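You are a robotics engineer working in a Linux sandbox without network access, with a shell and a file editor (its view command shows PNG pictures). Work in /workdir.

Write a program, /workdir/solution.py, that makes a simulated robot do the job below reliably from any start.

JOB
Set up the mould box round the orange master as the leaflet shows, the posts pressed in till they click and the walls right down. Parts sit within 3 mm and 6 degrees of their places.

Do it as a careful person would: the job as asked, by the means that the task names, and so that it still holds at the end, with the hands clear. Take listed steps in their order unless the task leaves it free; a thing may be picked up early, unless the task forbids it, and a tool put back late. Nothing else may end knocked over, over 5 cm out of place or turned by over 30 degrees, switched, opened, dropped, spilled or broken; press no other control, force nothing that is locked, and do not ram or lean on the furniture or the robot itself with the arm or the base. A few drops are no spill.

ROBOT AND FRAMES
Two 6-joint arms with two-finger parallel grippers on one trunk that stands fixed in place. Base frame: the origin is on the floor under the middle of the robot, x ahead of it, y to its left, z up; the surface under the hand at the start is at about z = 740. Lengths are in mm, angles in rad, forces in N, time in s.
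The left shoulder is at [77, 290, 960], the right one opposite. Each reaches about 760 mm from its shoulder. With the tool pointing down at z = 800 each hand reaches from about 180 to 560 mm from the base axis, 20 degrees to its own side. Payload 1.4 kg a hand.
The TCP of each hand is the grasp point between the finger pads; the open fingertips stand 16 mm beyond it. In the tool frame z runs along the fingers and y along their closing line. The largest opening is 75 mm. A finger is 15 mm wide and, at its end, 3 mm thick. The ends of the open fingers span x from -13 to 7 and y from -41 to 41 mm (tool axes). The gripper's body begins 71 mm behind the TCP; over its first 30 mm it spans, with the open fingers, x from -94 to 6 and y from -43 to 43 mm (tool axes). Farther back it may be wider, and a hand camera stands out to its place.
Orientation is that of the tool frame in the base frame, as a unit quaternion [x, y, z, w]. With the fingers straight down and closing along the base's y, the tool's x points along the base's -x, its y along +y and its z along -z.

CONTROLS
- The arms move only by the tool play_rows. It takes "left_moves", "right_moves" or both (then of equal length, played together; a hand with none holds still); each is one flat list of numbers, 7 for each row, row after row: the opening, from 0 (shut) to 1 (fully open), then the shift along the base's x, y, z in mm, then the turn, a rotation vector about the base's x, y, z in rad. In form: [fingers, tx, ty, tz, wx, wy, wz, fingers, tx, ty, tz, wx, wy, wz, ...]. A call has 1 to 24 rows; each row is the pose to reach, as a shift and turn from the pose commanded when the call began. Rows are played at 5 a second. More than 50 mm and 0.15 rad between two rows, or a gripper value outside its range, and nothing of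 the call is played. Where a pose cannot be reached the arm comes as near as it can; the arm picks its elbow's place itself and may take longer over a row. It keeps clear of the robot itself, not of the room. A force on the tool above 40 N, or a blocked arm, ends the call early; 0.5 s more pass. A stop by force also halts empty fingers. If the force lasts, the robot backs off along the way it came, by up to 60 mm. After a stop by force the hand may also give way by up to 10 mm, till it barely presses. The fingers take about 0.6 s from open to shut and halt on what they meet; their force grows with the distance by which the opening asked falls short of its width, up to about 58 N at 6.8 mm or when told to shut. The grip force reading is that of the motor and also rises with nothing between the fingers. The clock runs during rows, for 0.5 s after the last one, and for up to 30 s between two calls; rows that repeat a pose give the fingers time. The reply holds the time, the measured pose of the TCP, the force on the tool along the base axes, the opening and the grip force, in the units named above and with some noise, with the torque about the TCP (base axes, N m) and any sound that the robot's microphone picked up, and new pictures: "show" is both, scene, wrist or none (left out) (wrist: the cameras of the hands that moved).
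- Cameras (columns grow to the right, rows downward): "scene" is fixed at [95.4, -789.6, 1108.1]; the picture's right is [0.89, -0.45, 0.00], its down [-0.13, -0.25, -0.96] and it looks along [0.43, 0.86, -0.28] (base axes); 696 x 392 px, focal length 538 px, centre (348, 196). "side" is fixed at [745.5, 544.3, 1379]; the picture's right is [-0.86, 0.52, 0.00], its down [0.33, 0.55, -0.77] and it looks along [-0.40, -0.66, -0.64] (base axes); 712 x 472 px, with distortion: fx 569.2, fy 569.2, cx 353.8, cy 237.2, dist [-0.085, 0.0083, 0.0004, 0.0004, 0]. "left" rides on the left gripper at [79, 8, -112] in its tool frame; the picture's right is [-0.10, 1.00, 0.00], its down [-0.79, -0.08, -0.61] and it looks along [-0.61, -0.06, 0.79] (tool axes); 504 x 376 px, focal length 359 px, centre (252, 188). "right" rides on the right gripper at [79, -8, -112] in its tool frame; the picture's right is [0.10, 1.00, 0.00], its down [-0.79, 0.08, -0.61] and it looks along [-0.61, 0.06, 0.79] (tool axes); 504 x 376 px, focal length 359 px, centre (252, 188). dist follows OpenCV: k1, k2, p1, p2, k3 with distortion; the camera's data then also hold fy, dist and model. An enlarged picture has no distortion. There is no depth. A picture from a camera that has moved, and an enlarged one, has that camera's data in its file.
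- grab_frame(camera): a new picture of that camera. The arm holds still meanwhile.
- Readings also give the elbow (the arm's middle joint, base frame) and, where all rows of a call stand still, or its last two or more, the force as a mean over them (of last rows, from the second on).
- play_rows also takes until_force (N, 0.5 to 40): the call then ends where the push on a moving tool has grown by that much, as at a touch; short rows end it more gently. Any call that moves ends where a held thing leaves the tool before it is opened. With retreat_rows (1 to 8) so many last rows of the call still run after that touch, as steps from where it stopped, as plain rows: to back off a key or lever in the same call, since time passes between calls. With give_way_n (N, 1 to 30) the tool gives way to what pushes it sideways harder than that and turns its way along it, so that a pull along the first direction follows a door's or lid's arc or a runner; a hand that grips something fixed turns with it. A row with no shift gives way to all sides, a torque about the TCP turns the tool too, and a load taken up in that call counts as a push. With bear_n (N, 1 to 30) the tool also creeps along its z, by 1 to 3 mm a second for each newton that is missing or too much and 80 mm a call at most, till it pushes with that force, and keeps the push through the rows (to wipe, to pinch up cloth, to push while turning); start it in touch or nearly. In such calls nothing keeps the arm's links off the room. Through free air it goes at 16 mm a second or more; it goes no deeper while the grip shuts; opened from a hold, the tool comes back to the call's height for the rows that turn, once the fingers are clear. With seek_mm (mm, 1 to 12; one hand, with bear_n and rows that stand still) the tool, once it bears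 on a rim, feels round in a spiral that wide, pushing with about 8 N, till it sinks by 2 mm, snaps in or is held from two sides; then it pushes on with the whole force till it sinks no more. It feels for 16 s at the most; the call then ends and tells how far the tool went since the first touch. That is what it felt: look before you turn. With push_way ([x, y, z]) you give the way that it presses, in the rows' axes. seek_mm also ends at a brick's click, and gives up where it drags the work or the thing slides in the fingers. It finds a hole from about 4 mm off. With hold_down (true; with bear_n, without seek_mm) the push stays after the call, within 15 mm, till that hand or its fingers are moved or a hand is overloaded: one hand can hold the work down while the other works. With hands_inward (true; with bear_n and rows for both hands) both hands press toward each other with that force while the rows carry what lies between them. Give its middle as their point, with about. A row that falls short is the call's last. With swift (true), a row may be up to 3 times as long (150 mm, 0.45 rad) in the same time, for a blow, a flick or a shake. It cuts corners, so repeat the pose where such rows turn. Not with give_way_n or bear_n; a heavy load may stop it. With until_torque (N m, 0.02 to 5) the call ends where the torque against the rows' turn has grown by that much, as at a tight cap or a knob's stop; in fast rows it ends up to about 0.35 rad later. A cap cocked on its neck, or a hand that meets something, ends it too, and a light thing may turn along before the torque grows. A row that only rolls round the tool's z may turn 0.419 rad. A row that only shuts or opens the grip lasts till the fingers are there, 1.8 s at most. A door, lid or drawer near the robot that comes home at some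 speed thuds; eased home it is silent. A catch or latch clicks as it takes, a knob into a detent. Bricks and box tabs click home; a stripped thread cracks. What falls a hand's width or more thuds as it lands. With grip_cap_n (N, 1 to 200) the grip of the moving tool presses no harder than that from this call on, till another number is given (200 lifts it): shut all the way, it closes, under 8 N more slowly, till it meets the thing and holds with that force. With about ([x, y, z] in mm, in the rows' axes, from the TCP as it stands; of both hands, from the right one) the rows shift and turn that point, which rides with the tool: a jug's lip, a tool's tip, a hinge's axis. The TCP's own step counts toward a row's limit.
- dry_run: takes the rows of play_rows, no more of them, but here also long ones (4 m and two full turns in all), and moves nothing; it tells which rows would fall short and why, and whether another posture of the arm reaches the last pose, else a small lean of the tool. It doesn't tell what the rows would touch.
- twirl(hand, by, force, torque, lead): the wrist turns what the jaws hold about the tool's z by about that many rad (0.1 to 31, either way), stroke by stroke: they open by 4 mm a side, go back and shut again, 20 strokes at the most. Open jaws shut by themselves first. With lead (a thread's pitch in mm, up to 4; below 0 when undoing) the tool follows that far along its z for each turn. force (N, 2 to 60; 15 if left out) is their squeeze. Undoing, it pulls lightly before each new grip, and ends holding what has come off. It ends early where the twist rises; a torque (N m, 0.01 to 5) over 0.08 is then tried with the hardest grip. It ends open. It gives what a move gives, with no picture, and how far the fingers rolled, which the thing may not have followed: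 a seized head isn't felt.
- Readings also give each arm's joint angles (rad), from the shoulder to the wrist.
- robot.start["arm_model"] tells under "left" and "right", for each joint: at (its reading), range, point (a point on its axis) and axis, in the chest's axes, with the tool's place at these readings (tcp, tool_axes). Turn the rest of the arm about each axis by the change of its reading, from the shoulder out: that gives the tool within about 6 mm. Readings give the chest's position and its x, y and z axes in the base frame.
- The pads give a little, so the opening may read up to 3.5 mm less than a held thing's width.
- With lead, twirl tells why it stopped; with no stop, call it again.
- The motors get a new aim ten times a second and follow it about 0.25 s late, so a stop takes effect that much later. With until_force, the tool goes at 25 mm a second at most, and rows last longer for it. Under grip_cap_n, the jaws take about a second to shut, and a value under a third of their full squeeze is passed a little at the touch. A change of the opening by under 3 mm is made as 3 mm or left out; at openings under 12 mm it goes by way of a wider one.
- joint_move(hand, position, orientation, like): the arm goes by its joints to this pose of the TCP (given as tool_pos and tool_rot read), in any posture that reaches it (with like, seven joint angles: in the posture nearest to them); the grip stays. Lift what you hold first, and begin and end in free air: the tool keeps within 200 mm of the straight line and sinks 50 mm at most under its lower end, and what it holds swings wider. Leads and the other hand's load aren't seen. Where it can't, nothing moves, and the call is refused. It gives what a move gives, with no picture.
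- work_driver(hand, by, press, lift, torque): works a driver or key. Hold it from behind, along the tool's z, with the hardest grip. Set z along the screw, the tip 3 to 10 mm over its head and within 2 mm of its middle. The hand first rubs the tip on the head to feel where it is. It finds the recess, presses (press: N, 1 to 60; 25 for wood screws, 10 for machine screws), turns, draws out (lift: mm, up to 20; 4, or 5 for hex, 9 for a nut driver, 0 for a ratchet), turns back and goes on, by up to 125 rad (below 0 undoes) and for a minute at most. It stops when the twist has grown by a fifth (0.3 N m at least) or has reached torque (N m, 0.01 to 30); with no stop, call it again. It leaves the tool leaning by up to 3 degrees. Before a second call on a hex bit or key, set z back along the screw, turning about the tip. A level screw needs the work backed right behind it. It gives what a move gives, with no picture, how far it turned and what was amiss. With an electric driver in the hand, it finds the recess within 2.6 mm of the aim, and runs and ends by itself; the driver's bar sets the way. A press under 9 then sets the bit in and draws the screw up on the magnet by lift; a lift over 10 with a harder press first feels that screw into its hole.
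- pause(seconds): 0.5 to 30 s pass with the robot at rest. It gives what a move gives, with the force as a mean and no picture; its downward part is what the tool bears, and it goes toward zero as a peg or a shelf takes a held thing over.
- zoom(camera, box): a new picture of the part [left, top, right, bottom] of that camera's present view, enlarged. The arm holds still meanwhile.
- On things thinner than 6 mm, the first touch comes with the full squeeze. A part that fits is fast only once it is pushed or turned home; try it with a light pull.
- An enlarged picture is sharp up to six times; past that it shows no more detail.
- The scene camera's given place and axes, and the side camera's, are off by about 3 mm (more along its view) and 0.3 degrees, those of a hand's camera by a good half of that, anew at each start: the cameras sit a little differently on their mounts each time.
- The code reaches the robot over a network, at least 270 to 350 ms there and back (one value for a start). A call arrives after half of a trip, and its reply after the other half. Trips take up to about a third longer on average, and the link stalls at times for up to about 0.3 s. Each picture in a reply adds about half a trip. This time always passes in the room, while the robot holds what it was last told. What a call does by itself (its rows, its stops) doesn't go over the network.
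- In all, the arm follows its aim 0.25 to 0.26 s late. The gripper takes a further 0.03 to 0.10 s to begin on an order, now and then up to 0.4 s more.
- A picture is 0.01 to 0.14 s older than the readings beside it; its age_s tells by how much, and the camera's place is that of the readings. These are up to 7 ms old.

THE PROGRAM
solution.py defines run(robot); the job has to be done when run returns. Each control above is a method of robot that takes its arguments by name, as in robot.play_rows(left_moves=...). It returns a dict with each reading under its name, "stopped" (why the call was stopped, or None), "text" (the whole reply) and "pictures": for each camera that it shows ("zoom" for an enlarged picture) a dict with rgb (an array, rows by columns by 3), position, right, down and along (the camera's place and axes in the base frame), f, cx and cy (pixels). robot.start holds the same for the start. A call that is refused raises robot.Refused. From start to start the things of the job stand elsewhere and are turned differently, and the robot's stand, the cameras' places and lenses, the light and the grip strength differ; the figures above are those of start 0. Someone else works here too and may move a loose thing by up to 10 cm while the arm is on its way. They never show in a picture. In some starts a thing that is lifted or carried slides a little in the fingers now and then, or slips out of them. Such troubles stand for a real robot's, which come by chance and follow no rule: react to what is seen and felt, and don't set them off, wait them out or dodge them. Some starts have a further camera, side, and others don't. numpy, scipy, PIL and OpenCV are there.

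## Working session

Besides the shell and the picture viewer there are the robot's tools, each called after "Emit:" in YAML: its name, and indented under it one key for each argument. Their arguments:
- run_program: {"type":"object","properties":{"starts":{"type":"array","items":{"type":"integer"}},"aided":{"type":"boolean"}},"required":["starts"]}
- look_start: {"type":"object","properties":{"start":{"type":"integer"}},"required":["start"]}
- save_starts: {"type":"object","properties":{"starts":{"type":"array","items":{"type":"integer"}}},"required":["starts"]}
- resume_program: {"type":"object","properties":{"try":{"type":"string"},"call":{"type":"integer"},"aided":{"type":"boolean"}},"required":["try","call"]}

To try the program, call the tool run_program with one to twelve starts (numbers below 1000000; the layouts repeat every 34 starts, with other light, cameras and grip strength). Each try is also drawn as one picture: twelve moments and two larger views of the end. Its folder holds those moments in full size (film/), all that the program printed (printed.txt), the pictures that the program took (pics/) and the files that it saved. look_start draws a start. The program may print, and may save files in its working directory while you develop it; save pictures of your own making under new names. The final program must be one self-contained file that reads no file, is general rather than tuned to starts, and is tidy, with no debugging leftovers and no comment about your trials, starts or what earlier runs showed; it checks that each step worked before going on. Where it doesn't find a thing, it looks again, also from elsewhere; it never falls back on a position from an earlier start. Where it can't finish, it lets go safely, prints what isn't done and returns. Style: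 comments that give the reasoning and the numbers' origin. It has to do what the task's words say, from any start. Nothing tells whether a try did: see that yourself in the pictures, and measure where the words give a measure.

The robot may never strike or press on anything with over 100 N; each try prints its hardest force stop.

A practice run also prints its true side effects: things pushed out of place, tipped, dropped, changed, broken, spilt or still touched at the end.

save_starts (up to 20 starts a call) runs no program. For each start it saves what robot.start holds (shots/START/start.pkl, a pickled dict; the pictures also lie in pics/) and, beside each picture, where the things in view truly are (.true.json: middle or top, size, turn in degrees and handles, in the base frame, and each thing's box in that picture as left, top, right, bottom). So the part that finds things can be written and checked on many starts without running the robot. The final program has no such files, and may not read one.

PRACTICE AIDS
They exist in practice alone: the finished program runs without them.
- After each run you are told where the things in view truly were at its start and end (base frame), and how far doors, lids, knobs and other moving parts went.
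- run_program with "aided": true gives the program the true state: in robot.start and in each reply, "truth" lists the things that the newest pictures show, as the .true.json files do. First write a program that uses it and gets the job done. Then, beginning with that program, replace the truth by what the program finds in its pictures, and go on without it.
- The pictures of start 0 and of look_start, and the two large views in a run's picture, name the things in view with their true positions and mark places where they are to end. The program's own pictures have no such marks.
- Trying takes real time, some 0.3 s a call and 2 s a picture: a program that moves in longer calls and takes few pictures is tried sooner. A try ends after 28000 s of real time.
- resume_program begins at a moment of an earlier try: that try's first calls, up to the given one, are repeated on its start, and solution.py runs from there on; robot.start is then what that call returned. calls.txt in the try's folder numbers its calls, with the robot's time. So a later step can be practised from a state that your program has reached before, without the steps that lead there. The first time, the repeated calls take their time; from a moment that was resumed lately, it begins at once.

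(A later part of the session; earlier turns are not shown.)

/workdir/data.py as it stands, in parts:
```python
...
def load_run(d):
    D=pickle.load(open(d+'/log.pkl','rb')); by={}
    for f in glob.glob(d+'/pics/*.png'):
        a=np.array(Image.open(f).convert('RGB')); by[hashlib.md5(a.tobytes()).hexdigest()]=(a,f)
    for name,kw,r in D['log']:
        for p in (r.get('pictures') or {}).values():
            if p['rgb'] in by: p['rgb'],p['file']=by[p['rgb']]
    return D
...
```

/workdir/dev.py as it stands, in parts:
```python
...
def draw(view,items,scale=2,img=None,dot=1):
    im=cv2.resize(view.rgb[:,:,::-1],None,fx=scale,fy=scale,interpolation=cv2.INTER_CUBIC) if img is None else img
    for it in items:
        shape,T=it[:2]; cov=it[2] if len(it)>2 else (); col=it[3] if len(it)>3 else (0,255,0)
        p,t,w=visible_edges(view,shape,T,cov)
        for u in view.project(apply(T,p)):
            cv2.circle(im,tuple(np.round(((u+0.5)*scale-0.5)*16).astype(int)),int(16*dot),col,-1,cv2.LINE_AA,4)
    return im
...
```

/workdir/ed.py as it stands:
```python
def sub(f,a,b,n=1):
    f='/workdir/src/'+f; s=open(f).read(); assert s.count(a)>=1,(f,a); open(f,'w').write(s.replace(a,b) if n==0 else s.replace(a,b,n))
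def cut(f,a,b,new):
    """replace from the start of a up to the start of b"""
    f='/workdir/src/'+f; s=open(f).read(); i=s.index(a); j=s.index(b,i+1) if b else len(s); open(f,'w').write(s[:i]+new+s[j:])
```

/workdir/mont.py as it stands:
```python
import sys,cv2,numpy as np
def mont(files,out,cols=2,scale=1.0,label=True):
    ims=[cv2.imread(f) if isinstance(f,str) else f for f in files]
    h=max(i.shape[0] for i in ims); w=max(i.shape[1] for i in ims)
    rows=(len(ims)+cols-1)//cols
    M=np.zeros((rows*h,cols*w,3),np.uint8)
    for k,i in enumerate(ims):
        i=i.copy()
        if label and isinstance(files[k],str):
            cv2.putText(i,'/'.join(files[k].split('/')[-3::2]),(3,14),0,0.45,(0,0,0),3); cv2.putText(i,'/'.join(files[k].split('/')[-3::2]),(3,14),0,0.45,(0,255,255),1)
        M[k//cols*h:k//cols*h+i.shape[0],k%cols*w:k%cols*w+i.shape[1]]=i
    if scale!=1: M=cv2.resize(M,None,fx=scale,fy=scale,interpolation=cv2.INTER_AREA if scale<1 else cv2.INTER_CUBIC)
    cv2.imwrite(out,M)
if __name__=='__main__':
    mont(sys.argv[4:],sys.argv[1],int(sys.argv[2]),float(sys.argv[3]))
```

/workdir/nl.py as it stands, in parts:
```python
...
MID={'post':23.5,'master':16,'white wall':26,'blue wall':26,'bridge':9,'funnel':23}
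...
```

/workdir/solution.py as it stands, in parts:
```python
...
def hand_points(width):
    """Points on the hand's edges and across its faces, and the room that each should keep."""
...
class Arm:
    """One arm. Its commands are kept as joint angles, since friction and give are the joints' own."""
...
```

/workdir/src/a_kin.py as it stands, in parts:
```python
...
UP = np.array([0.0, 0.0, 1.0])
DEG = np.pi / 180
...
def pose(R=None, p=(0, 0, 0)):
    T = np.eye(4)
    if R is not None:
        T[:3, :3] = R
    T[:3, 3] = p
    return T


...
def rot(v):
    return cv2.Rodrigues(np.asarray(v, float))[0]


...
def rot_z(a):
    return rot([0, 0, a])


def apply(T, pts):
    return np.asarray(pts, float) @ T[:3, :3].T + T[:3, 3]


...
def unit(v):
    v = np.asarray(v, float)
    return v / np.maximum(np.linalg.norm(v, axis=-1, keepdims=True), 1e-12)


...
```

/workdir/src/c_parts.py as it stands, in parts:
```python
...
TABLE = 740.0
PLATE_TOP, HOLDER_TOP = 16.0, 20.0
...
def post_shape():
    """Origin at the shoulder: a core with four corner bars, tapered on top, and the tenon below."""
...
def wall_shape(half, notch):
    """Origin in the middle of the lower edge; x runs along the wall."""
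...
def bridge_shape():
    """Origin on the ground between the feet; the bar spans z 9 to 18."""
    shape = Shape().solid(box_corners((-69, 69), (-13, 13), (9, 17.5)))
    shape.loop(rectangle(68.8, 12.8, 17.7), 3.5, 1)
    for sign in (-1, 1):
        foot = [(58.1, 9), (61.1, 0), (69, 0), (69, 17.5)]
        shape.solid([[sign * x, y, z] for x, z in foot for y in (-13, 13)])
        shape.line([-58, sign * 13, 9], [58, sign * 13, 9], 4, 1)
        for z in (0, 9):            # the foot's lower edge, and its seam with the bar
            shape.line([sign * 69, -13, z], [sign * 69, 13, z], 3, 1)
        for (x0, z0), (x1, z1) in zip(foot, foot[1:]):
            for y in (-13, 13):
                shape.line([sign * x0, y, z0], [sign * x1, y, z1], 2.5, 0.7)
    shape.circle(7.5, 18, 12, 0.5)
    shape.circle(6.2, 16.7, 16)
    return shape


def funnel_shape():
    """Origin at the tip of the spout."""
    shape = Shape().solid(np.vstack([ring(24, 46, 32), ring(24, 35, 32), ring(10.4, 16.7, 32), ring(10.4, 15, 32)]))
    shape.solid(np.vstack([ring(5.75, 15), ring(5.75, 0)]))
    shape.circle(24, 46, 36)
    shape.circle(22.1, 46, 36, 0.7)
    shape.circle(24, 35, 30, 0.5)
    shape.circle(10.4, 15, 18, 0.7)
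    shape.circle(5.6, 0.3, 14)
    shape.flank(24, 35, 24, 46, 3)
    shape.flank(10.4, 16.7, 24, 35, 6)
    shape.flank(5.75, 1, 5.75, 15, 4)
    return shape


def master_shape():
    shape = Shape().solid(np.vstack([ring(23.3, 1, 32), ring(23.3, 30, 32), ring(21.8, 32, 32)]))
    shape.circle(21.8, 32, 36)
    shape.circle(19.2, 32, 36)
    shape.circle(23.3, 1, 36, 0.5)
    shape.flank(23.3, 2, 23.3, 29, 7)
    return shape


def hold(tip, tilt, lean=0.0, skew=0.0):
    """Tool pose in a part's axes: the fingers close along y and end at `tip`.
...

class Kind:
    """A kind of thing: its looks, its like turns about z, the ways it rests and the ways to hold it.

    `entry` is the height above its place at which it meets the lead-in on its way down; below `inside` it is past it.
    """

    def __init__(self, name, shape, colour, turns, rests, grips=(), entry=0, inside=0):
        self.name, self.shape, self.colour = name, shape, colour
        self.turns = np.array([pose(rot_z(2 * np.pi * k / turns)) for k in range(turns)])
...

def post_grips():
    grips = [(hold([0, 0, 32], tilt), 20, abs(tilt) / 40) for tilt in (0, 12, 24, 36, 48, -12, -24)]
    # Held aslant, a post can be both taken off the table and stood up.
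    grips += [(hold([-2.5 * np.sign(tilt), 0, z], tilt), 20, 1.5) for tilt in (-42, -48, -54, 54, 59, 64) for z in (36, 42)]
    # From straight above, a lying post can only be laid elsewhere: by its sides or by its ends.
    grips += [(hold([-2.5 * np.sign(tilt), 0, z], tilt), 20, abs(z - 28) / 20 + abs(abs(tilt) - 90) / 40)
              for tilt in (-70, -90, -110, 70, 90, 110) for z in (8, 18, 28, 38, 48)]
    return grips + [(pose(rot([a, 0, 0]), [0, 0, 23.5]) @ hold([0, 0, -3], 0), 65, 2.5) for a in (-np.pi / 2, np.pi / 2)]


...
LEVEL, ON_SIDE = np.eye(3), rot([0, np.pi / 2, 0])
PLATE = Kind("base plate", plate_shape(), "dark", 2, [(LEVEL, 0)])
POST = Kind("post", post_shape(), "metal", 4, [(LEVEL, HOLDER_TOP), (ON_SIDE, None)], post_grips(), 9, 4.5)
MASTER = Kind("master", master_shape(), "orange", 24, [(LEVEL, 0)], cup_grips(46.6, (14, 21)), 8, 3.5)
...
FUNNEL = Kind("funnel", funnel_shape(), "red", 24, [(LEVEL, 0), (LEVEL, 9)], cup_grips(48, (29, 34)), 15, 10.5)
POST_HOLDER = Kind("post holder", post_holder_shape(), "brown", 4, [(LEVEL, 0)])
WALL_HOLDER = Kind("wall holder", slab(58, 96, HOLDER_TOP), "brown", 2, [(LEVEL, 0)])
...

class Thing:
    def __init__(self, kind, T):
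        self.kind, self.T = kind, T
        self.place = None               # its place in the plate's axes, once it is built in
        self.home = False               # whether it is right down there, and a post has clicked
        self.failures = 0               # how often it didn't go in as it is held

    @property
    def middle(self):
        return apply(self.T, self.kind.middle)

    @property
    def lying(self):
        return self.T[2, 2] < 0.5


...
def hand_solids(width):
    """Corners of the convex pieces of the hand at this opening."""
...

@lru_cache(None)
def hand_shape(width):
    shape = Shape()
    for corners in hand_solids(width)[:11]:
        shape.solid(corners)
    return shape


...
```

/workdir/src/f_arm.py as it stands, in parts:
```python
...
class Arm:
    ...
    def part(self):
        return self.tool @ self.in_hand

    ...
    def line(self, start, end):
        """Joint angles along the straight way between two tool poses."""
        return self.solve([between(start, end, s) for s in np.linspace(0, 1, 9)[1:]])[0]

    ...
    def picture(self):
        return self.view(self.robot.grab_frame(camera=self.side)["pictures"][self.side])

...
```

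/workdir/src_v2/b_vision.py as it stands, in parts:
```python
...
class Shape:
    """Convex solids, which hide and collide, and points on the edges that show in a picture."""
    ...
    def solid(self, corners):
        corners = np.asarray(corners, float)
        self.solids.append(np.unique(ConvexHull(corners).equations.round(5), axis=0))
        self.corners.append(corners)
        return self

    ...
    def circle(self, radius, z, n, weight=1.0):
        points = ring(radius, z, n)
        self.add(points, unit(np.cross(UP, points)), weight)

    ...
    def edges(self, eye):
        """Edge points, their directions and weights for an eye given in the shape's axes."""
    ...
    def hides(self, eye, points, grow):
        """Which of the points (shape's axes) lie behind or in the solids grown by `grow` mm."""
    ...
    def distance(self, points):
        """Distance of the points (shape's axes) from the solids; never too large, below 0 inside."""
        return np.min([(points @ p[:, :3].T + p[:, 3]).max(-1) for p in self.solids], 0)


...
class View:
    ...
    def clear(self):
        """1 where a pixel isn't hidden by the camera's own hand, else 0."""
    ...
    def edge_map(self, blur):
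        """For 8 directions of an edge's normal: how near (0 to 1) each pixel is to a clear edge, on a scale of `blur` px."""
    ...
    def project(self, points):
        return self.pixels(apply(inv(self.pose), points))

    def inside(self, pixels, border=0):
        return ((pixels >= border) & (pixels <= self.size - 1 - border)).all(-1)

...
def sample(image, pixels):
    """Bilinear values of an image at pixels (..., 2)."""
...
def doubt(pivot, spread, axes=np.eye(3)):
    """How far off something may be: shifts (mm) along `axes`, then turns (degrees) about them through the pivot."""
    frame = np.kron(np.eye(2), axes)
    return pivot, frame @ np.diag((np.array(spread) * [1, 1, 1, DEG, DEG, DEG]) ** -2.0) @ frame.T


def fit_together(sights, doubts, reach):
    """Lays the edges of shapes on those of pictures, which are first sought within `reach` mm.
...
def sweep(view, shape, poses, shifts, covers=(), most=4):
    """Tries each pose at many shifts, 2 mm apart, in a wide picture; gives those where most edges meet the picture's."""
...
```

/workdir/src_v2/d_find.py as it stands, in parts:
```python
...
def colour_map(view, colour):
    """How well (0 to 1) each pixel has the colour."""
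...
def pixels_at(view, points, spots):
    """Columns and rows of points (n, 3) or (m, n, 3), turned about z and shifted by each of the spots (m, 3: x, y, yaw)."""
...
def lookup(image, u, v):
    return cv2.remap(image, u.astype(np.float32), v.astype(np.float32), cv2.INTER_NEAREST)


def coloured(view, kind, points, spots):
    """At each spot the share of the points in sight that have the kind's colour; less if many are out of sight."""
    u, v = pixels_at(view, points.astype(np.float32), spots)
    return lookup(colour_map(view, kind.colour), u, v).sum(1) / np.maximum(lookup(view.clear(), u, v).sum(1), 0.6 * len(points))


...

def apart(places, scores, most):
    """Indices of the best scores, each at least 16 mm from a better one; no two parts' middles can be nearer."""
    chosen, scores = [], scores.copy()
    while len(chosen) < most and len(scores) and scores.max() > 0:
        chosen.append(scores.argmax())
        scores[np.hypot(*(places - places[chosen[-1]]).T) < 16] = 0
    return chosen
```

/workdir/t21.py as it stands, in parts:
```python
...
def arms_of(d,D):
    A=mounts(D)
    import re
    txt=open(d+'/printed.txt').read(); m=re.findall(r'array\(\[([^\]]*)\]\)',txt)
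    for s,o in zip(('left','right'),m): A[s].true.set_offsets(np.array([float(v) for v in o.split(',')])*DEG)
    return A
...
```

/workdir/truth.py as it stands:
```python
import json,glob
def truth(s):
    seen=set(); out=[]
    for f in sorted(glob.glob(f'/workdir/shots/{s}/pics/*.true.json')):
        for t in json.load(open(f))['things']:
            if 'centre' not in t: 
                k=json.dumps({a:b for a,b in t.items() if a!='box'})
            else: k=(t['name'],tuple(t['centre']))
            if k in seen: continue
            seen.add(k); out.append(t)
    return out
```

```bash
cd /workdir && export OMP_NUM_THREADS=1 OPENBLAS_NUM_THREADS=1 && cat > t26.py <<'EOF'
# confirm merits: true vs false
import pickle,glob,sys,numpy as np
from collections import defaultdict
from nl import MID
np.set_printoptions(precision=2,suppress=True,linewidth=200)
good=defaultdict(list); bad=[]
for d in sorted(glob.glob(sys.argv[1])):
    D=pickle.load(open(d+'/log.pkl','rb')); known=[]
    for i,(n,kw,r) in enumerate(D['log']):
        for t in r.get('truth') or []: known.append((t['name'],tuple(np.round(t['centre']))))
    known=set(known); first=None
    for n in D['notes']:
        if n[1]=='cand': first=n
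        if n[1]=='confirm' and n[2] in MID:
            T=n[5]; m=T[:3,3]+T[:3,2]*MID[n[2]]
            e=min(np.linalg.norm(m-c) for nm,c in known if n[2] in nm and 'holder' not in nm)
            if e<9: good[n[2]].append((n[3],n[4],first[4],first[5]))
            elif n[3]>0.22: bad.append((d[5:],n[0],n[2],'%.2f %.1f'%n[3:5],'%.2f %.2f'%first[4:6],m.round(0),'e %.0f'%e))
for k,v in good.items():
    v=np.array(v); print(k,len(v),'merit',np.percentile(v[:,0],[0,2,10,50]),'dist',np.percentile(v[:,1],[50,90,98,100]),'score',np.percentile(v[:,2],[0,2,10,50]),'supp',np.percentile(v[:,3],[0,2,10,50]))
for b in bad: print(*b)
EOF
python3 t26.py 'runs/01[5-7]*'; cat ov.py | head -60; cat data.py | head -60
```

```text
post 132 merit [0.21 0.41 0.46 0.51] dist [ 2.29  4.46 11.82 25.45] score [0.4  0.41 0.42 0.68] supp [0.08 0.1  0.4  0.69]
master 39 merit [0.54 0.54 0.55 0.61] dist [2.34 4.21 4.49 4.58] score [0.4  0.41 0.48 0.77] supp [0.1  0.1  0.12 0.76]
funnel 57 merit [0.47 0.48 0.53 0.65] dist [2.04 3.93 4.21 4.26] score [0.62 0.63 0.69 0.75] supp [0.71 0.72 0.75 0.86]
bridge 58 merit [0.4  0.43 0.5  0.58] dist [ 3.28  7.6   9.57 10.8 ] score [0.41 0.42 0.44 0.58] supp [0.09 0.09 0.5  0.6 ]
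white wall 114 merit [0.23 0.4  0.45 0.53] dist [ 5.99 12.8  14.78 18.54] score [0.4  0.41 0.42 0.57] supp [0.13 0.35 0.43 0.58]
blue wall 82 merit [0.29 0.29 0.32 0.39] dist [4.41 8.46 9.56 9.73] score [0.43 0.49 0.54 0.63] supp [0.26 0.46 0.5  0.62]
015_start69 144 blue wall 0.41 8.5 0.61 0.68 [ 582. -246.  765.] e 10
015_start70 627 blue wall 0.37 8.2 0.67 0.56 [ 623. -175.  765.] e 13
016_start80 123 blue wall 0.39 11.3 0.66 0.59 [ 598. -220.  763.] e 14
016_start81 88 white wall 0.39 14.5 0.68 0.58 [759. 155. 776.] e 465
016_start81 134 blue wall 0.34 12.2 0.58 0.59 [ 614. -277.  765.] e 12
016_start83 142 white wall 0.31 16.4 0.40 0.49 [ 389. -180.  766.] e 13
016_start83 192 white wall 0.23 3.0 0.45 0.51 [ 457. -242.  773.] e 14
016_start83 464 white wall 0.24 5.1 0.50 0.48 [ 396. -154.  772.] e 33
016_start83 472 white wall 0.23 8.0 0.43 0.07 [432.   2. 774.] e 78
016_start83 488 white wall 0.24 8.0 0.44 0.09 [428.   4. 774.] e 75
016_start85 154 blue wall 0.41 8.6 0.46 0.43 [527. -91. 766.] e 9
016_start86 165 blue wall 0.42 12.7 0.41 0.22 [ 598. -226.  764.] e 12
016_start88 216 white wall 0.46 7.0 0.69 0.67 [ 463. -219.  766.] e 9
016_start88 502 white wall 0.48 2.3 0.71 0.68 [ 463. -219.  765.] e 9
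016_start90 148 blue wall 0.35 9.2 0.64 0.55 [ 613. -179.  763.] e 13
016_start91 160 blue wall 0.42 12.7 0.68 0.62 [ 585. -203.  762.] e 14
017_start70 155 blue wall 0.39 7.3 0.70 0.55 [ 623. -174.  765.] e 13
017_start80 123 blue wall 0.42 7.9 0.68 0.61 [ 596. -222.  766.] e 10
017_start81 101 white wall 0.38 18.2 0.48 0.43 [760. 153. 775.] e 259
017_start81 156 blue wall 0.35 12.1 0.59 0.59 [ 614. -277.  765.] e 12
017_start81 565 blue wall 0.36 12.6 0.60 0.60 [ 614. -277.  765.] e 13
017_start81 669 blue wall 0.36 12.2 0.61 0.59 [ 614. -277.  765.] e 12
017_start81 773 blue wall 0.40 12.7 0.70 0.58 [ 614. -276.  765.] e 13
017_start81 871 blue wall 0.38 14.9 0.63 0.59 [ 615. -275.  763.] e 15
017_start81 966 blue wall 0.35 12.4 0.62 0.57 [ 614. -277.  765.] e 12
017_start81 1063 blue wall 0.37 14.4 0.63 0.60 [ 616. -275.  763.] e 16
017_start88 216 white wall 0.48 7.6 0.69 0.70 [ 463. -219.  765.] e 9
017_start89 93 white wall 0.30 21.6 0.49 0.38 [772. 260. 774.] e 403
017_start89 129 white wall 0.31 12.6 0.65 0.48 [790. 260. 766.] e 420
017_start89 184 post 0.29 26.9 0.46 0.62 [403. 346. 752.] e 14
017_start92 162 white wall 0.43 9.9 0.50 0.51 [ 348. -226.  766.] e 9
017_start92 371 white wall 0.35 6.1 0.65 0.50 [800. 255. 774.] e 496
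017_start92 387 white wall 0.26 3.4 0.50 0.51 [378.   1. 772.] e 95
017_start93 159 white wall 0.22 11.8 0.48 0.46 [ 430. -226.  776.] e 20
017_start94 122 blue wall 0.39 7.5 0.63 0.61 [ 574. -178.  766.] e 9
017_start94 410 white wall 0.25 6.6 0.42 0.22 [436. -12. 774.] e 164
017_start94 465 white wall 0.24 12.4 0.45 0.40 [373.  31. 774.] e 214
017_start94 482 blue wall 0.40 8.1 0.65 0.62 [ 574. -178.  765.] e 10
017_start94 644 white wall 0.23 13.7 0.45 0.09 [436. -10. 774.] e 166
017_start94 657 blue wall 0.37 8.3 0.63 0.59 [ 574. -178.  766.] e 9
017_start94 806 white wall 0.24 13.5 0.41 0.33 [374.  33. 771.] e 215
017_start94 822 blue wall 0.37 5.6 0.61 0.61 [ 574. -178.  766.] e 9
017_start94 980 white wall 0.24 7.5 0.42 0.38 [369.  31. 774.] e 215
017_start94 995 blue wall 0.41 7.0 0.67 0.60 [ 574. -178.  765.] e 10
017_start94 1149 white wall 0.25 14.4 0.52 0.47 [379.  37. 774.] e 218
017_start94 1156 white wall 0.25 11.6 0.53 0.46 [441. -14. 774.] e 163
017_start96 116 white wall 0.31 17.1 0.57 0.47 [782. 261. 774.] e 350
017_start96 215 blue wall 0.39 10.3 0.62 0.63 [573. -94. 764.] e 11
# ov.py RUN idx... : overlays of the fits noted at these calls
from data import *
KINDS={k.name:k for k in (PLATE,POST,MASTER,WHITE,BLUE,BRIDGE,FUNNEL)}
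def mounts(D):
    st=D['log'][0][2]; out={}
    for s in ('left','right'):
        a=Arm(Fake(st),s); a.find_mount(a.view(st['pictures'][s])); out[s]=a
    return out
def width_at(D,i,side):
    while side+'_gripper_width' not in D['log'][i][2]: i-=1
    return D['log'][i][2][side+'_gripper_width']
def view_at(D,A,i,side,tool):
    p=list(D['log'][i][2]['pictures'].values())[0]; v=View(p); v.tool=tool; v.pose=tool@A[side].mount
    v.covers=[(hand_shape(round(max(width_at(D,i,side)+1,9))),tool,0.)]; return v
def assembly(built):
    sh=Shape(); sh.join(PLATE.shape,np.eye(4))
    for n,P in built: sh.join(KINDS[n].shape,P)
    return sh
def overlay(D,A,i,scale=1.5):
    while not D['log'][i][2].get('pictures'): i+=1
    ns=[n for n in D['notes'] if n[0]==i and n[1] in('held','plate','examine')]
    if not ns:
        p=list(D['log'][i][2]['pictures'].values())[0]; im=cv2.resize(p['rgb'][:,:,::-1],None,fx=scale,fy=scale); s=''
    else:
        n=ns[-1]
        if n[1]=='held':
            v=view_at(D,A,i,n[2],n[7]); im=draw(v,[(KINDS[n[3]].shape,n[7]@n[6],v.covers)],scale); s=n[4]
        elif n[1]=='plate':
            v=view_at(D,A,i,n[2],n[6]); im=draw(v,[(assembly(n[7]),n[5],v.covers)],scale); s=n[3]
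        else:
            v=view_at(D,A,i,n[2],n[6]); T,s=max(n[5],key=lambda f:f[1]); im=draw(v,[(KINDS[n[3]].shape,T,v.covers)],scale)
        s='%.2f'%s
    for w,c in((3,(0,0,0)),(1,(0,255,255))): cv2.putText(im,'%d %s'%(i,s),(4,18),0,0.6,c,w)
    return im
if __name__=='__main__':
    ims=[]
    for a in sys.argv[1:]:
        if a.startswith('runs'): D=load_run(a); A=mounts(D)
        else: ims.append(overlay(D,A,int(a),1.3 if len(sys.argv)<9 else 1))
    mont(ims,'pics/m.png',2 if len(ims)<5 else 3)
from feas import *
class Fake:
    def __init__(s,start): s.start=start
def load_run(d):
    D=pickle.load(open(d+'/log.pkl','rb')); by={}
    for f in glob.glob(d+'/pics/*.png'):
        a=np.array(Image.open(f).convert('RGB')); by[hashlib.md5(a.tobytes()).hexdigest()]=(a,f)
    for name,kw,r in D['log']:
        for p in (r.get('pictures') or {}).values():
            if p['rgb'] in by: p['rgb'],p['file']=by[p['rgb']]
    return D
def all_truth(D):
    seen={}
    for name,kw,r in D['log']:
        for t in r.get('truth') or []:
            if 'size' in t: seen[(t['name'],tuple(np.round(np.array(t['centre'])/8)))]=t
    out=[]
    for t in seen.values():
        if not any(o['name']==t['name'] and np.linalg.norm(np.subtract(o['centre'],t['centre']))<5 for o in out): out.append(t)
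    return out
RUNS=sorted(glob.glob('runs/00[89]_start*'))
def setup(d):
    D=load_run(d); rob=Fake(D['log'][0][2]); arms={s:Arm(rob,s) for s in('left','right')}
    cal=pickle.load(open('cals.pkl','rb'))[d]
    for s,a in arms.items(): a.true.offsets,a.mount=cal[s]
    pics=[(kw['camera'],r['pictures'][kw['camera']]) for n,kw,r in D['log'] if n=='grab_frame']
    views=[arms[c].view(p) for c,p in pics]
    things=true_things(all_truth(D)); P=[t for t in things if t.kind is PLATE][0].T
    rng=np.random.default_rng(0)
    Q=max((fit(views[6],PLATE.shape,nudged(P,rng.normal(size=3)*[6,6,0],np.zeros(3)),(20,20,.1,.01,.01,4),12) for r in range(12)),key=lambda x:x[1])[0]
    for t in things: t.T=Q@inv(P)@t.T
    return arms,views,things
RUNS=[r for r in RUNS if not r.endswith('45')]
```

```bash
cd /workdir && export OMP_NUM_THREADS=1 OPENBLAS_NUM_THREADS=1 && rm -rf src_v3 && cp -r src src_v3 && cat dev.py | head -70; cat feas.py | head -40; python3 - <<'EOF'
import pickle,glob,numpy as np
from collections import defaultdict
w=defaultdict(list)
for d in sorted(glob.glob('runs/017*')):
    D=pickle.load(open(d+'/log.pkl','rb'))
    for n in D['notes']:
        if n[1]=='move': k=n[2]
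        if n[1]=='gripped': w[k].append(n[2])
    for i,(n,kw,r) in enumerate(D['log']):
        if r.get('stopped'): print(d[5:],i,r['stopped'][:200],r['left_gripper_width'],r['right_gripper_width'],[l for l in r['text'].split('\n') if 'heard' in l])
for k,v in w.items(): print(k,min(v),np.median(v),max(v))
import solution as S
print(len(S.hand_points(30)[0]), S.Arm(type('F',(),{'start':D['log'][0][2]}),'left') if 0 else '')
print(np.array(D['log'][0][2]['arm_model']['left']['range']).round(2).tolist())
EOF
```

```text
import json,glob,pickle,hashlib,os,sys,time
from PIL import Image
from mont import mont
def load_src(*names):
    for n in (names or [f for f in sorted(glob.glob('/workdir/src/[a-z]_*.py'))]):
        exec(compile(open(n).read(),n,'exec'),globals())
load_src()
np.set_printoptions(precision=2,suppress=True,linewidth=190)
def load_pic(f):
    p=json.load(open(f[:-4]+'.json')); p['rgb']=np.array(Image.open(f).convert('RGB')); return p
def draw(view,items,scale=2,img=None,dot=1):
    im=cv2.resize(view.rgb[:,:,::-1],None,fx=scale,fy=scale,interpolation=cv2.INTER_CUBIC) if img is None else img
    for it in items:
        shape,T=it[:2]; cov=it[2] if len(it)>2 else (); col=it[3] if len(it)>3 else (0,255,0)
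        p,t,w=visible_edges(view,shape,T,cov)
        for u in view.project(apply(T,p)):
            cv2.circle(im,tuple(np.round(((u+0.5)*scale-0.5)*16).astype(int)),int(16*dot),col,-1,cv2.LINE_AA,4)
    return im
def shape_fit(make,par,views,Ts,free,schedule=((12,2.0),(8,1.5),(4,1.0),(2.5,0.7),(2,0.7),(1.5,0.7)),prior=(30,0.1),covers=None,verbose=True):
    """fit shape parameters and one pose per view"""
    par=dict(par); Ts=[T.copy() for T in Ts]; n=len(free); T0=[T.copy() for T in Ts]; p0=dict(par)
    for reach,sigma in schedule:
        S=make(**par); D=[make(**dict(par,**{k:par[k]+1e-3})) for k in free]
        data=[]
        for i,(v,T) in enumerate(zip(views,Ts)):
            eye=apply(inv(T),v.pose[:3,3]); P,Tn,W=S.edges(eye)
            p,t,w=visible_edges(v,S,T,covers[i] if covers else ())
            if len(p)==0: data.append(None); continue
            idx=np.array([np.abs(P-x).sum(1).argmin() for x in p])
            loc,px,nr=outline(v,T,p,t); J=twist_rows(v,loc,nr,T[:3,3])
            Js=np.stack([(J[:,:3]*((d.edges(eye)[0][idx]-p)@T[:3,:3].T/1e-3)).sum(1) for d in D],1) if n else np.zeros((len(p),0))
            data.append((J,Js,w,*edge_candidates(v,px,nr,reach,sigma)))
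        N=n+6*len(Ts); x=np.zeros(N)
        for width in np.geomspace(reach*0.6,max(reach*0.25,0.5),5):
            H=np.zeros((N,N)); g=np.zeros(N); sup=[]
            H[np.arange(n),np.arange(n)]=1/3.0**2; g[:n]=[(p0[k]-par[k])/9 for k in free]
            for i,d in enumerate(data):
                s=slice(n+6*i,n+6*i+6); L=np.diag([prior[0]**-2.]*3+[prior[1]**-2.]*3); H[s,s]+=L; g[s]+=L@np.r_[gap(Ts[i],T0[i])]
                if d is None: sup.append(0); continue
                J,Js,w,o,st=d; ix=np.r_[np.arange(n),np.arange(N)[s]]; A=np.c_[Js,J]
                m,c=soft_match(o,st,A@x[ix],width); ww=w*c/width**2
                H[np.ix_(ix,ix)]+=A.T@(A*ww[:,None]); g[ix]+=A.T@(ww*m); sup.append((c*w).sum()/w.sum())
            x=np.linalg.solve(H,g)
        for k,d in zip(free,x[:n]): par[k]+=d
        Ts=[nudged(T,x[n+6*i:n+6*i+3],x[n+6*i+3:n+6*i+6]) for i,T in enumerate(Ts)]
    if verbose: print({k:round(float(par[k]),2) for k in free},'sd',np.sqrt(np.diag(np.linalg.inv(H)))[:n],'support',np.array(sup))
    return par,Ts,np.array(sup)
from dev import *
from truth import truth
st=pickle.load(open('shots/0/start.pkl','rb'))
class R0: start=st
arms=[Arm(R0,'left'),Arm(R0,'right')]
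KN={'mould base plate':PLATE,'fluted master model':MASTER,'long white wall':WHITE,'notched blue wall':BLUE,'yellow bridge bar':BRIDGE,'red pouring funnel':FUNNEL,'slotted corner post':POST,'post holder':POST_HOLDER,'wall holder':WALL_HOLDER,'funnel holder':FUNNEL_HOLDER}
def true_things(L,flip=0):
    out=[]
    for t in L:
        k=KN.get(t['name'])
        if k is None: continue
        R=rot_z(t['yaw']*DEG); c=np.array(t['centre'],float)
        if k is POST and t['tilt']>45: R=R@rot_z(flip*np.pi)@ON_SIDE
        m=k.middle if k is not PLATE else np.array([0,0,12.])
        if k in (POST_HOLDER,WALL_HOLDER,FUNNEL_HOLDER,MASTER,BRIDGE): T=pose(R,[c[0],c[1],t['foot_top_z'][0]])
        else: T=pose(R,c-R@m)
        out.append(Thing(k,T))
    W=[t for t in out if t.kind in (WHITE,BLUE)]
    if len(W)==4 and not any(t.kind is WALL_HOLDER for t in out):
        c=np.mean([w.T[:3,3] for w in W],0); out.append(Thing(WALL_HOLDER,pose(W[0].T[:3,:3],[c[0],c[1],740])))
    return out
if __name__=='__main__':
  print(len(hand_points(38)[0]))
  RISE={POST:22,MASTER:18,WHITE:62,BLUE:62,BRIDGE:20,FUNNEL:25}
  for s in range(34):
    t0=time.time()
    things=true_things(truth(s),s%2); plate=[t for t in things if t.kind is PLATE][0]; msg=[]
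    for kind,places in STEPS:
        places=list(places); parts=[t for t in things if t.kind is kind]
        parts.sort(key=lambda t:t.T[2,2])
        for p in parts:
            others=[t for t in things if t is not p]; best=(np.inf,); pk=pl=np.inf
            for a in arms:
                c0=grip_costs(a,kind,[p.T],others,18)[0][0]+kind.costs
                c1=grip_costs(a,kind,[plate.T@P for P in places],others,RISE[kind])[0]
                pk=min(pk,c0.min()); pl=min(pl,(c1+kind.costs).min())
                c=c0+c1; i,j=np.unravel_index(c.argmin(),c.shape)
                if c[i,j]<best[0]: best=(c[i,j],a.side,i,j)
            tag=kind.name[:2]+('L' if p.T[2,2]<.5 else '')
            msg.append(tag+(':%.0f%s'%(best[0],best[1][0]) if best[0]<np.inf else ':[%.0f|%.0f]'%(pk,pl)))
017_start76 356 stopped in row 3 (left hand): the held thing left the tool; the commanded pose is now the measured one 0.0 75.1 []
017_start81 522 stopped in row 7 (right hand): the held thing left the tool; the commanded pose is now the measured one 37.0 0.0 []
017_start94 566 stopped in row 10 (left hand): the held thing left the tool; the commanded pose is now the measured one 0.0 75.0 []
post 18.7 19.1 19.4
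master 45.5 45.849999999999994 46.1
white wall 3.8 4.05 4.2
blue wall 3.8 4.1 4.3
bridge 24.8 25.25 25.5
funnel 45.5 46.5 46.8
1560 
[[-2.58, 3.02], [-1.54, 2.06], [0.0, 0.0], [0.03, 3.05], [-1.54, 1.54], [0.03, 3.11], [-2.06, 2.06]]
```

```bash
cd /workdir && export OMP_NUM_THREADS=1 OPENBLAS_NUM_THREADS=1 && cat > /tmp/e2.py <<'EOF'
import sys; sys.path.insert(0,'/workdir')
from ed import *
# ---------------- parts
sub('c_parts.py','''    shape.circle(7.5, 18, 12, 0.5)
    shape.circle(6.2, 16.7, 16)
''','''        shape.line([sign * 61.1, -13, 0], [sign * 61.1, 13, 0], 3, 1)
    shape.circle(7.5, 18, 12, 0.5)
    shape.circle(6.2, 16.7, 16)
    shape.circle(6.2, 9, 16)
''')
sub('c_parts.py','''    shape.circle(5.6, 0.3, 14)
''','''    shape.circle(5.6, 0.3, 14)
''')
sub('c_parts.py','''    shape.circle(23.3, 1, 36, 0.5)
''','''    shape.circle(23.3, 1, 36, 0.5)
    shape.circle(4.5, 1, 12)                # the hole for the plate's pin
''')
cut('c_parts.py','class Kind:','def post_grips','''def all_round(R, at, width, beyond, tilts=range(-165, 181, 15)):
    """Holds for a part that has fallen: they close along R's y through the point `at`, which the fingertips pass by `beyond`."""
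    return [(pose(R, at) @ hold(np.zeros(3), tilt) @ pose(None, [0, 0, beyond]), width, 3) for tilt in tilts]


class Kind:
    """A kind of thing: its looks, its like turns about z, the ways it rests and the ways to hold it.

    `entry` is the height above its place at which it meets the lead-in on its way down; below `inside` it is past it.
    """

    def __init__(self, name, shape, colour, turns, rests, grips=(), entry=0, inside=0):
        self.name, self.shape, self.colour = name, shape, colour
        self.turns = np.array([pose(rot_z(2 * np.pi * k / turns)) for k in range(turns)])
        self.round = turns > 4
        self.corners = np.vstack(shape.corners)
        self.middle = (self.corners.min(0) + self.corners.max(0)) / 2
        self.bulk = Shape().solid(self.corners)
        points = np.random.default_rng(0).uniform(self.corners.min(0), self.corners.max(0), (600, 3))
        self.core = points[shape.distance(points) < -0.8]
        self.rests = [self.resting(R, height) for R, height in rests]
        self.holds = np.array([T for T, _, _ in grips])
        self.widths = np.array([width for _, width, _ in grips])
        self.costs = np.array([cost for _, _, cost in grips])
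        # A part that is gripped askew turns till it lies flat on the pads: that hold is listed before its askew ones.
        self.square = np.array([np.abs(T[:3, 1]).max() > 0.9999 for T in self.holds], bool)
        self.settled = np.maximum.accumulate(np.arange(len(grips)) * self.square).astype(int)
        self.entry, self.inside, self.tip = entry, inside, self.corners[:, 2].min() * UP

    def resting(self, R, height):
        """The pose with this turn, the middle over the origin and the lowest corner at a height over the table."""
        return pose(R, [*-(R @ self.middle)[:2], TABLE + height - (self.corners @ R[2]).min()])

    def falls(self):
        """Poses about 15 degrees apart for all the ways in which it may lie or lean: low down, or on top of the box."""
        ups = np.zeros((0, 3))
        for up in [*np.eye(3), *-np.eye(3), *unit(np.random.default_rng(0).normal(size=(2000, 3)))]:
            if not (ups @ (self.turns[:, :3, :3] @ up).T > np.cos(13 * DEG)).any():
                ups = np.vstack([ups, up])
        turns = [rot([0, -np.arccos(z), 0]) @ rot_z(-np.arctan2(y, x)) for x, y, z in ups]
        return [self.resting(R, height) for R in turns for height in (8, 50)]

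    def skin(self, rest):
        """Points of a resting thing that show its colour from wherever above it is seen."""
        points, (low, *_, high) = apply(rest, self.core), np.sort(apply(rest, self.corners)[:, 2])
        points = points[points[:, 2] > low + 0.45 * (high - low)][:24]
        if self.colour == "metal" and np.abs(rest[2, :3]).max() > 0.999:        # its sides mirror the table
            points[:, 2] = high
        return points


LEVEL, ON_SIDE = np.eye(3), rot([0, np.pi / 2, 0])
ENDWAYS = rot([np.pi / 2, 0, 0])        # for holds that close along a part's z


''')
cut('c_parts.py','    return grips + [(pose(rot([a, 0, 0])','PLATE = Kind','''    grips += [(pose(R, [0, 0, 23.5]) @ hold([0, 0, -3], 0), 65, 2.5) for R in (ENDWAYS, ENDWAYS.T)]
    return grips + [grip for z in (12, 34) for grip in all_round(LEVEL, [0, 0, z], 20, 6)]


def wall_grips():
    grips = [(hold([x, 0, 33], tilt, lean), round(5 + 38 * np.sin(abs(lean) * DEG)), abs(tilt) / 40 + abs(x) / 30 + abs(lean))
             for tilt in (0, 12, 24, 36, 48, 58, -12, -24) for x in (-20, -10, 0, 10, 20)
             for lean in (0, -3, 3, -6, 6, -9, 9, -12, 12, -16, 16)]
    # A wall that lies flat can only be taken by its upper and lower edges, beside the notch.
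    grips += [grip for R in (ENDWAYS, ENDWAYS.T) for x in (-25, 25) for grip in all_round(R, [x, 0, 26], 52, 0.5, range(-45, 46, 15))]
    return grips + [grip for x in (-22, 0, 22) for z in (14, 38) for grip in all_round(LEVEL, [x, 0, z], 5, 4)]


def bridge_grips():
    grips = [(hold([x, 0, 7], tilt, 0, skew), round(26 / np.cos(skew * DEG) + 24 * abs(np.tan(skew * DEG))),
              abs(tilt) / 40 + abs(x) / 30 + abs(skew) / 5)
             for tilt in (0, 15, 30, 42, 50, 57, -15) for x in (0, -22, 22, -50, 50) for skew in (0, -15, 15, -30, 30, -42, 42)]
    grips += [grip for x in (-45, -22, 22, 45) for grip in all_round(LEVEL, [x, 0, 13.5], 26, 2.5, (-60, -30, 120, 150, 165, 180, -165, -150, -120))]
    return grips + [grip for R in (ENDWAYS, ENDWAYS.T) for x in (-30, 30) for grip in all_round(R, [x, 0, 13.5], 9, 3, range(-45, 46, 15))]


def cup_grips(width, heights):
    """The fingertips pass the axis by 6 mm, so that the pads' faces hold the widest part."""
    return [(hold([1 + 6 * np.sin(tilt * DEG), 0, z], tilt), width, abs(tilt - 10) / 40 + (z - heights[0]) / 8)
            for tilt in (0, 10, 20, 28, 36, 43, 50, 57, -12) for z in heights]


def master_grips():
    ends = [grip for R in (ENDWAYS, ENDWAYS.T) for grip in all_round(R, [0, 0, 16], 32, -4, [0])]
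    return cup_grips(46.6, (14, 21)) + all_round(LEVEL, [0, 0, 16], 46.6, 5) + ends


def funnel_grips():
    return cup_grips(48, (29, 34)) + all_round(LEVEL, [0, 0, 39], 48, 4) + all_round(LEVEL, [0, 0, 6], 11.5, 5, (90, 120, 150, 180, -150, -120, -90))


''')
cut('c_parts.py','POST = Kind(','POST_HOLDER = ','''POST = Kind("post", post_shape(), "metal", 4, [(LEVEL, HOLDER_TOP - 9), (ON_SIDE, 0)], post_grips(), 9, 4.5)
MASTER = Kind("master", master_shape(), "orange", 24, [(LEVEL, 1)], master_grips(), 8, 3.5)
WHITE = Kind("white wall", wall_shape(49.5, []), "white", 2, [(LEVEL, 8), (LEVEL, 0)], wall_grips(), 56, 45)
BLUE = Kind("blue wall", wall_shape(36.5, [(15.1, 52), (13.7, 48)]), "blue", 2, [(LEVEL, 8), (LEVEL, 0)], wall_grips(), 56, 45)
BRIDGE = Kind("bridge", bridge_shape(), "yellow", 2, [(LEVEL, 0)], bridge_grips(), 4, 2)
FUNNEL = Kind("funnel", funnel_shape(), "red", 24, [(LEVEL, 0), (LEVEL, 9)], funnel_grips(), 15, 10.5)
''')
cut('c_parts.py','class Thing:','    @property','''class Thing:
    def __init__(self, kind, T, merit=1.0):
        self.kind, self.T, self.merit = kind, T, merit
        self.place = None               # its place in the plate's axes, once it is built in
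        self.home = False               # whether it is right down there, and a post has clicked
        self.astray = False             # whether it may have fallen, and so may lie anyhow
        self.failures = 0               # how often in a row it couldn't be taken, or didn't go in

''')
sub('c_parts.py','''def hand_shape(width):
    shape = Shape()
    for corners in hand_solids(width)[:11]:
''','''def hand_shape(width, whole=False):
    """The part of a hand that lies before its own camera, or the whole."""
    shape = Shape()
    for corners in hand_solids(width)[:None if whole else 11]:
''')
# ---------------- search
cut('d_find.py','@lru_cache(None)\ndef templates','def apart(','''def colour_share(view, colour, size):
    """The share of the pixels round each, in a square of this size, that have the colour."""
    if (colour, size) not in view.maps:
        view.maps[colour, size] = cv2.blur(colour_map(view, colour), (size, size)) / (cv2.blur(view.clear(), (size, size)) + 0.01)
    return view.maps[colour, size]


@lru_cache(None)
def templates(kind, sunk):
    """A thing's edge points above `sunk` and their directions, as seen from every 15 degrees round its z and every 12 off it."""
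    found = np.zeros((24, 15, 2, 72, 3), np.float32)
    for i, j in np.ndindex(*found.shape[:2]):
        eye = kind.middle + rot_z(i * 15 * DEG) @ rot([0, (j + 0.3) * 12 * DEG, 0]) @ (280 * UP)
        points, tangents, weights = kind.shape.edges(eye)
        keep = ~kind.shape.hides(eye, points, -0.12) & (np.abs((unit(points - eye) * tangents).sum(1)) < 0.95)
        share = np.cumsum(weights * keep * (points[:, 2] > sunk))
        some = np.searchsorted(share, (np.arange(72) + 0.5) / 72 * share[-1])
        found[i, j] = points[some], tangents[some]
    return found


def edge_scores(view, kind, rest, spots, blur):
    """For each spot how well the picture has edges where, and as, the thing would show them."""
    # What stands in a holder shows only above it.
    in_holder = any(rest is T for T in kind.rests) and rest[2, 3] > TABLE + 1.5 and rest[2, 2] > 0.9
    table = templates(kind, TABLE + HOLDER_TOP - rest[2, 3] if in_holder else -np.inf) @ rest[:3, :3].T.astype(np.float32)
    table[:, :, 0] += rest[:3, 3]
    level = (view.pose[0, 3] - spots[:, 0] + 1j * (view.pose[1, 3] - spots[:, 1])) * np.exp(-1j * spots[:, 2])
    x, y, z = (np.c_[level.real, level.imag, np.full(len(spots), view.pose[2, 3] - apply(rest, kind.middle)[2])] @ rest[:3, :3]).T
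    round_about, slant = np.round(np.arctan2(y, x) / (15 * DEG)) % 24, np.minimum(np.arctan2(np.hypot(x, y), z) // (12 * DEG), 14)
    points, tangents = np.moveaxis(table[round_about.astype(int), slant.astype(int)], 1, 0)
    (u, v), (u1, v1) = pixels_at(view, points, spots), pixels_at(view, points + tangents, spots)
    layer = np.round(np.arctan2(u - u1, v1 - v) / (np.pi / 8)) % 8
    seen = lookup(view.clear(), u, v)
    found = lookup(view.edge_map(blur).reshape(-1, view.size[0]), u, v + layer * int(view.size[1]))
    return (found * seen).sum(1) / np.maximum(seen.sum(1), 0.8 * seen.shape[1])


def matches(view, kind, rests, centre, radius, slack, most):
    """For each way to rest, the likeliest poses of things of a kind within `radius` of `centre`: (score, pose), best first.

    Spots are tried every `slack` mm, which is also how far an edge may lie from where it is expected.
    """
    steps = np.arange(-radius, radius + 1, slack)
    grid = np.stack(np.meshgrid(steps, steps), -1).reshape(-1, 2)
    grid = grid[np.hypot(*grid.T) <= radius] + centre[:2]
    scale, found = view.f / (view.pose[2, 3] - TABLE), []
    for T in rests:
        skin, upright = kind.skin(T), abs(T[2, 2]) > 0.999
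        size = np.hypot(*apply(T, kind.corners)[:, :2].T).max()
        period = 2 * np.pi / (len(kind.turns) if upright else 1)
        yaws = [0.0] if kind.round and upright else np.linspace(0, period, int(period * size / (1.3 * slack)) + 1, endpoint=False)
        # Colour sifts the spots cheaply: first at the thing's middle, then all over it.
        # A patch of the colour that is far larger than the thing, such as a leaflet, is left out.
        pixels = view.project(np.c_[grid, np.full(len(grid), skin[:, 2].mean())])
        near, far = (sample(colour_share(view, kind.colour, 1 + int(mm * scale)), pixels) for mm in (14, 3.5 * size))
        spots = grid[view.inside(pixels) & (near > 0.25) & (far < 0.7)]
        spots = np.c_[np.repeat(spots, len(yaws), 0), np.tile(yaws, len(spots))].astype(np.float32)
        for first in range(0, len(spots), 10000):
            some = spots[first:first + 10000]
            colour = coloured(view, kind, skin, some)
            some, colour = some[colour > 0.5], colour[colour > 0.5]
            if len(some):
                scores = edge_scores(view, kind, T, some, int(np.clip(round(0.7 * slack * scale), 1, 8))) * np.sqrt(colour)
                found += [(scores[i], pose(rot_z(some[i, 2]), [*some[i, :2], 0]) @ T) for i in apart(some[:, :2], scores, most)]
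    return sorted(found, key=lambda entry: -entry[0])


def search(view, kind, centre, radius, slack, most=6, rests=None):
    """The best match at each of the likeliest places."""
    found = matches(view, kind, rests or kind.rests, centre, radius, slack, most)
    middles = np.array([apply(T, kind.middle)[:2] for _, T in found]).reshape(-1, 2)
    return [found[i] for i in apart(middles, np.array([score for score, _ in found]), most)]


''')
open('/workdir/src/d_find.py','a').write('''

def end_for_end(kind, T):
    """Half turns about the middle, after which a part may still look much the same."""
    middles = [kind.middle, 28 * UP] if kind is POST else [kind.middle]       # a post's slotted part has its own
    return [T @ pose(None, middle) @ pose(rot(np.pi * axis)) @ pose(None, -middle) for middle in middles for axis in np.eye(3)[:2]]


def locate(seen, kind, centre):
    """The pose of a part that lies anyhow near a point, from pictures of several sides, and how well they bear it out.

    Each picture's best matches are slid along their line of sight till they suit another picture.
    """
    def refined(T, reach):
        middle = apply(T, kind.middle)
        sights = [(view, kind.shape, T, covers, [0, i + 1]) for i, (view, covers) in enumerate(seen)]
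        (change, *cameras), supports = fit_together(sights, [doubt(middle, (6, 6, 6, 7, 7, 7))] + [doubt(middle, (1, 1, 1, 0.2, 0.2, 0.2))] * len(seen), reach)
        T = change @ T
        spot = np.zeros((1, 3), np.float32)
        shares = [coloured(view, kind, kind.skin(T), spot)[0] for view, _ in seen]
        # The cameras agree to about 2 mm.
        astray = max(np.linalg.norm(apply(camera, middle) - middle) for camera in cameras)
        return T, supports.mean() * np.sqrt(np.mean(shares)) - 0.03 * max(astray - 2, 0)

    found = []
    for i, (view, _) in enumerate(seen):
        other, covers = max(seen, key=lambda entry: np.linalg.norm(entry[0].pose[:3, 3] - view.pose[:3, 3]))
        for _, T in matches(view, kind, kind.falls(), centre, 45, 4.0, 1)[:12]:
            ray = unit(apply(T, kind.middle) - view.pose[:3, 3])
            found += [refined(U, 6) for U in sweep(other, kind.shape, [T], np.arange(-40, 41, 2.0)[:, None] * ray, covers, 1)]
    best = [T for T, _ in sorted(found, key=lambda entry: -entry[1])[:3]]
    found += [refined(U, 3) for T in best for U in [T, *end_for_end(kind, T)]]
    return max(found, key=lambda entry: entry[1], default=(None, 0))
''')
EOF
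python3 /tmp/e2.py && cat > t27.py <<'EOF'
# locate on stored survey views
from t21 import *
import time
def views_near(d,D,lo,hi,c,n=3):
    A=arms_of(d,D); out=[]
    for i in range(lo,hi):
        name,kw,r=D['log'][i]
        if name=='grab_frame':
            a=A[kw['camera']]; a.width=75; v=a.view(r['pictures'][kw['camera']]); u=v.project(c)
            if v.inside(u,50) and sample(v.clear(),u[None])[0]>.5: out.append((np.linalg.norm(v.pose[:3,3]-c),i,v))
    out.sort(key=lambda e:e[0]); pick=[]
    for _,i,v in out:
        if all(np.linalg.norm(v.pose[:3,3]-w.pose[:3,3])>90 for _,w in pick): pick.append((i,v))
    return pick[:n]
if __name__=='__main__':
  ims=[]
  for d,kind,lo,hi,c in (('runs/017_start81',BLUE,523,631,[546,-268,762]),('runs/017_start94',MASTER,567,734,[377,-10,772]),('runs/017_start96',FUNNEL,68,250,[579,94,756])):
    D=load_run(d); c=np.array(c,float); V=views_near(d,D,lo,hi,c); print(d,[i for i,v in V],len(kind.falls()))
    t=time.time(); f=search(V[0][1],kind,c+[40,30,0],200,4.0,3,kind.falls()); print(' search %.1fs'%(time.time()-t),[('%.2f'%s,apply(T,kind.middle).round()) for s,T in f])
    t=time.time(); T,s=locate([(v,[]) for i,v in V],kind,c+[8,-8,0]); print(' locate %.1fs'%(time.time()-t),s,apply(T,kind.middle)-c,T[2,:3])
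    ims+=[draw(v,[(kind.shape,T,v.covers)],1) for i,v in V]
  mont(ims,'pics/m.png',3)
EOF
python3 t27.py
```

```text
runs/017_start81 [564, 612, 570] 150
 search 5.3s [('0.70', array([ 550., -258.,  750.])), ('0.67', array([ 594., -298.,  789.])), ('0.66', array([ 610., -282.,  774.]))]
 locate 21.3s 0.7108569066768594 [-1.15 -0.26 -1.02] [-0.01  1.    0.01]
runs/017_start94 [603, 607, 668] 22
 search 0.4s [('0.78', array([381.,  -8., 769.])), ('0.53', array([357.,  -8., 806.])), ('0.38', array([373., -24., 775.]))]
 locate 2.6s 0.6168639789497171 [ 0.8  -0.18  2.1 ] [0.01 0.01 1.  ]
runs/017_start96 [73, 89, 249] 22
 search 0.8s [('0.65', array([575.,  96., 765.])), ('0.45', array([583.,  80., 769.])), ('0.40', array([567.,  80., 779.]))]
 locate 4.0s 0.6067129599940377 [ 2.07  0.9  -2.52] [ 0.81 -0.37  0.46]
```

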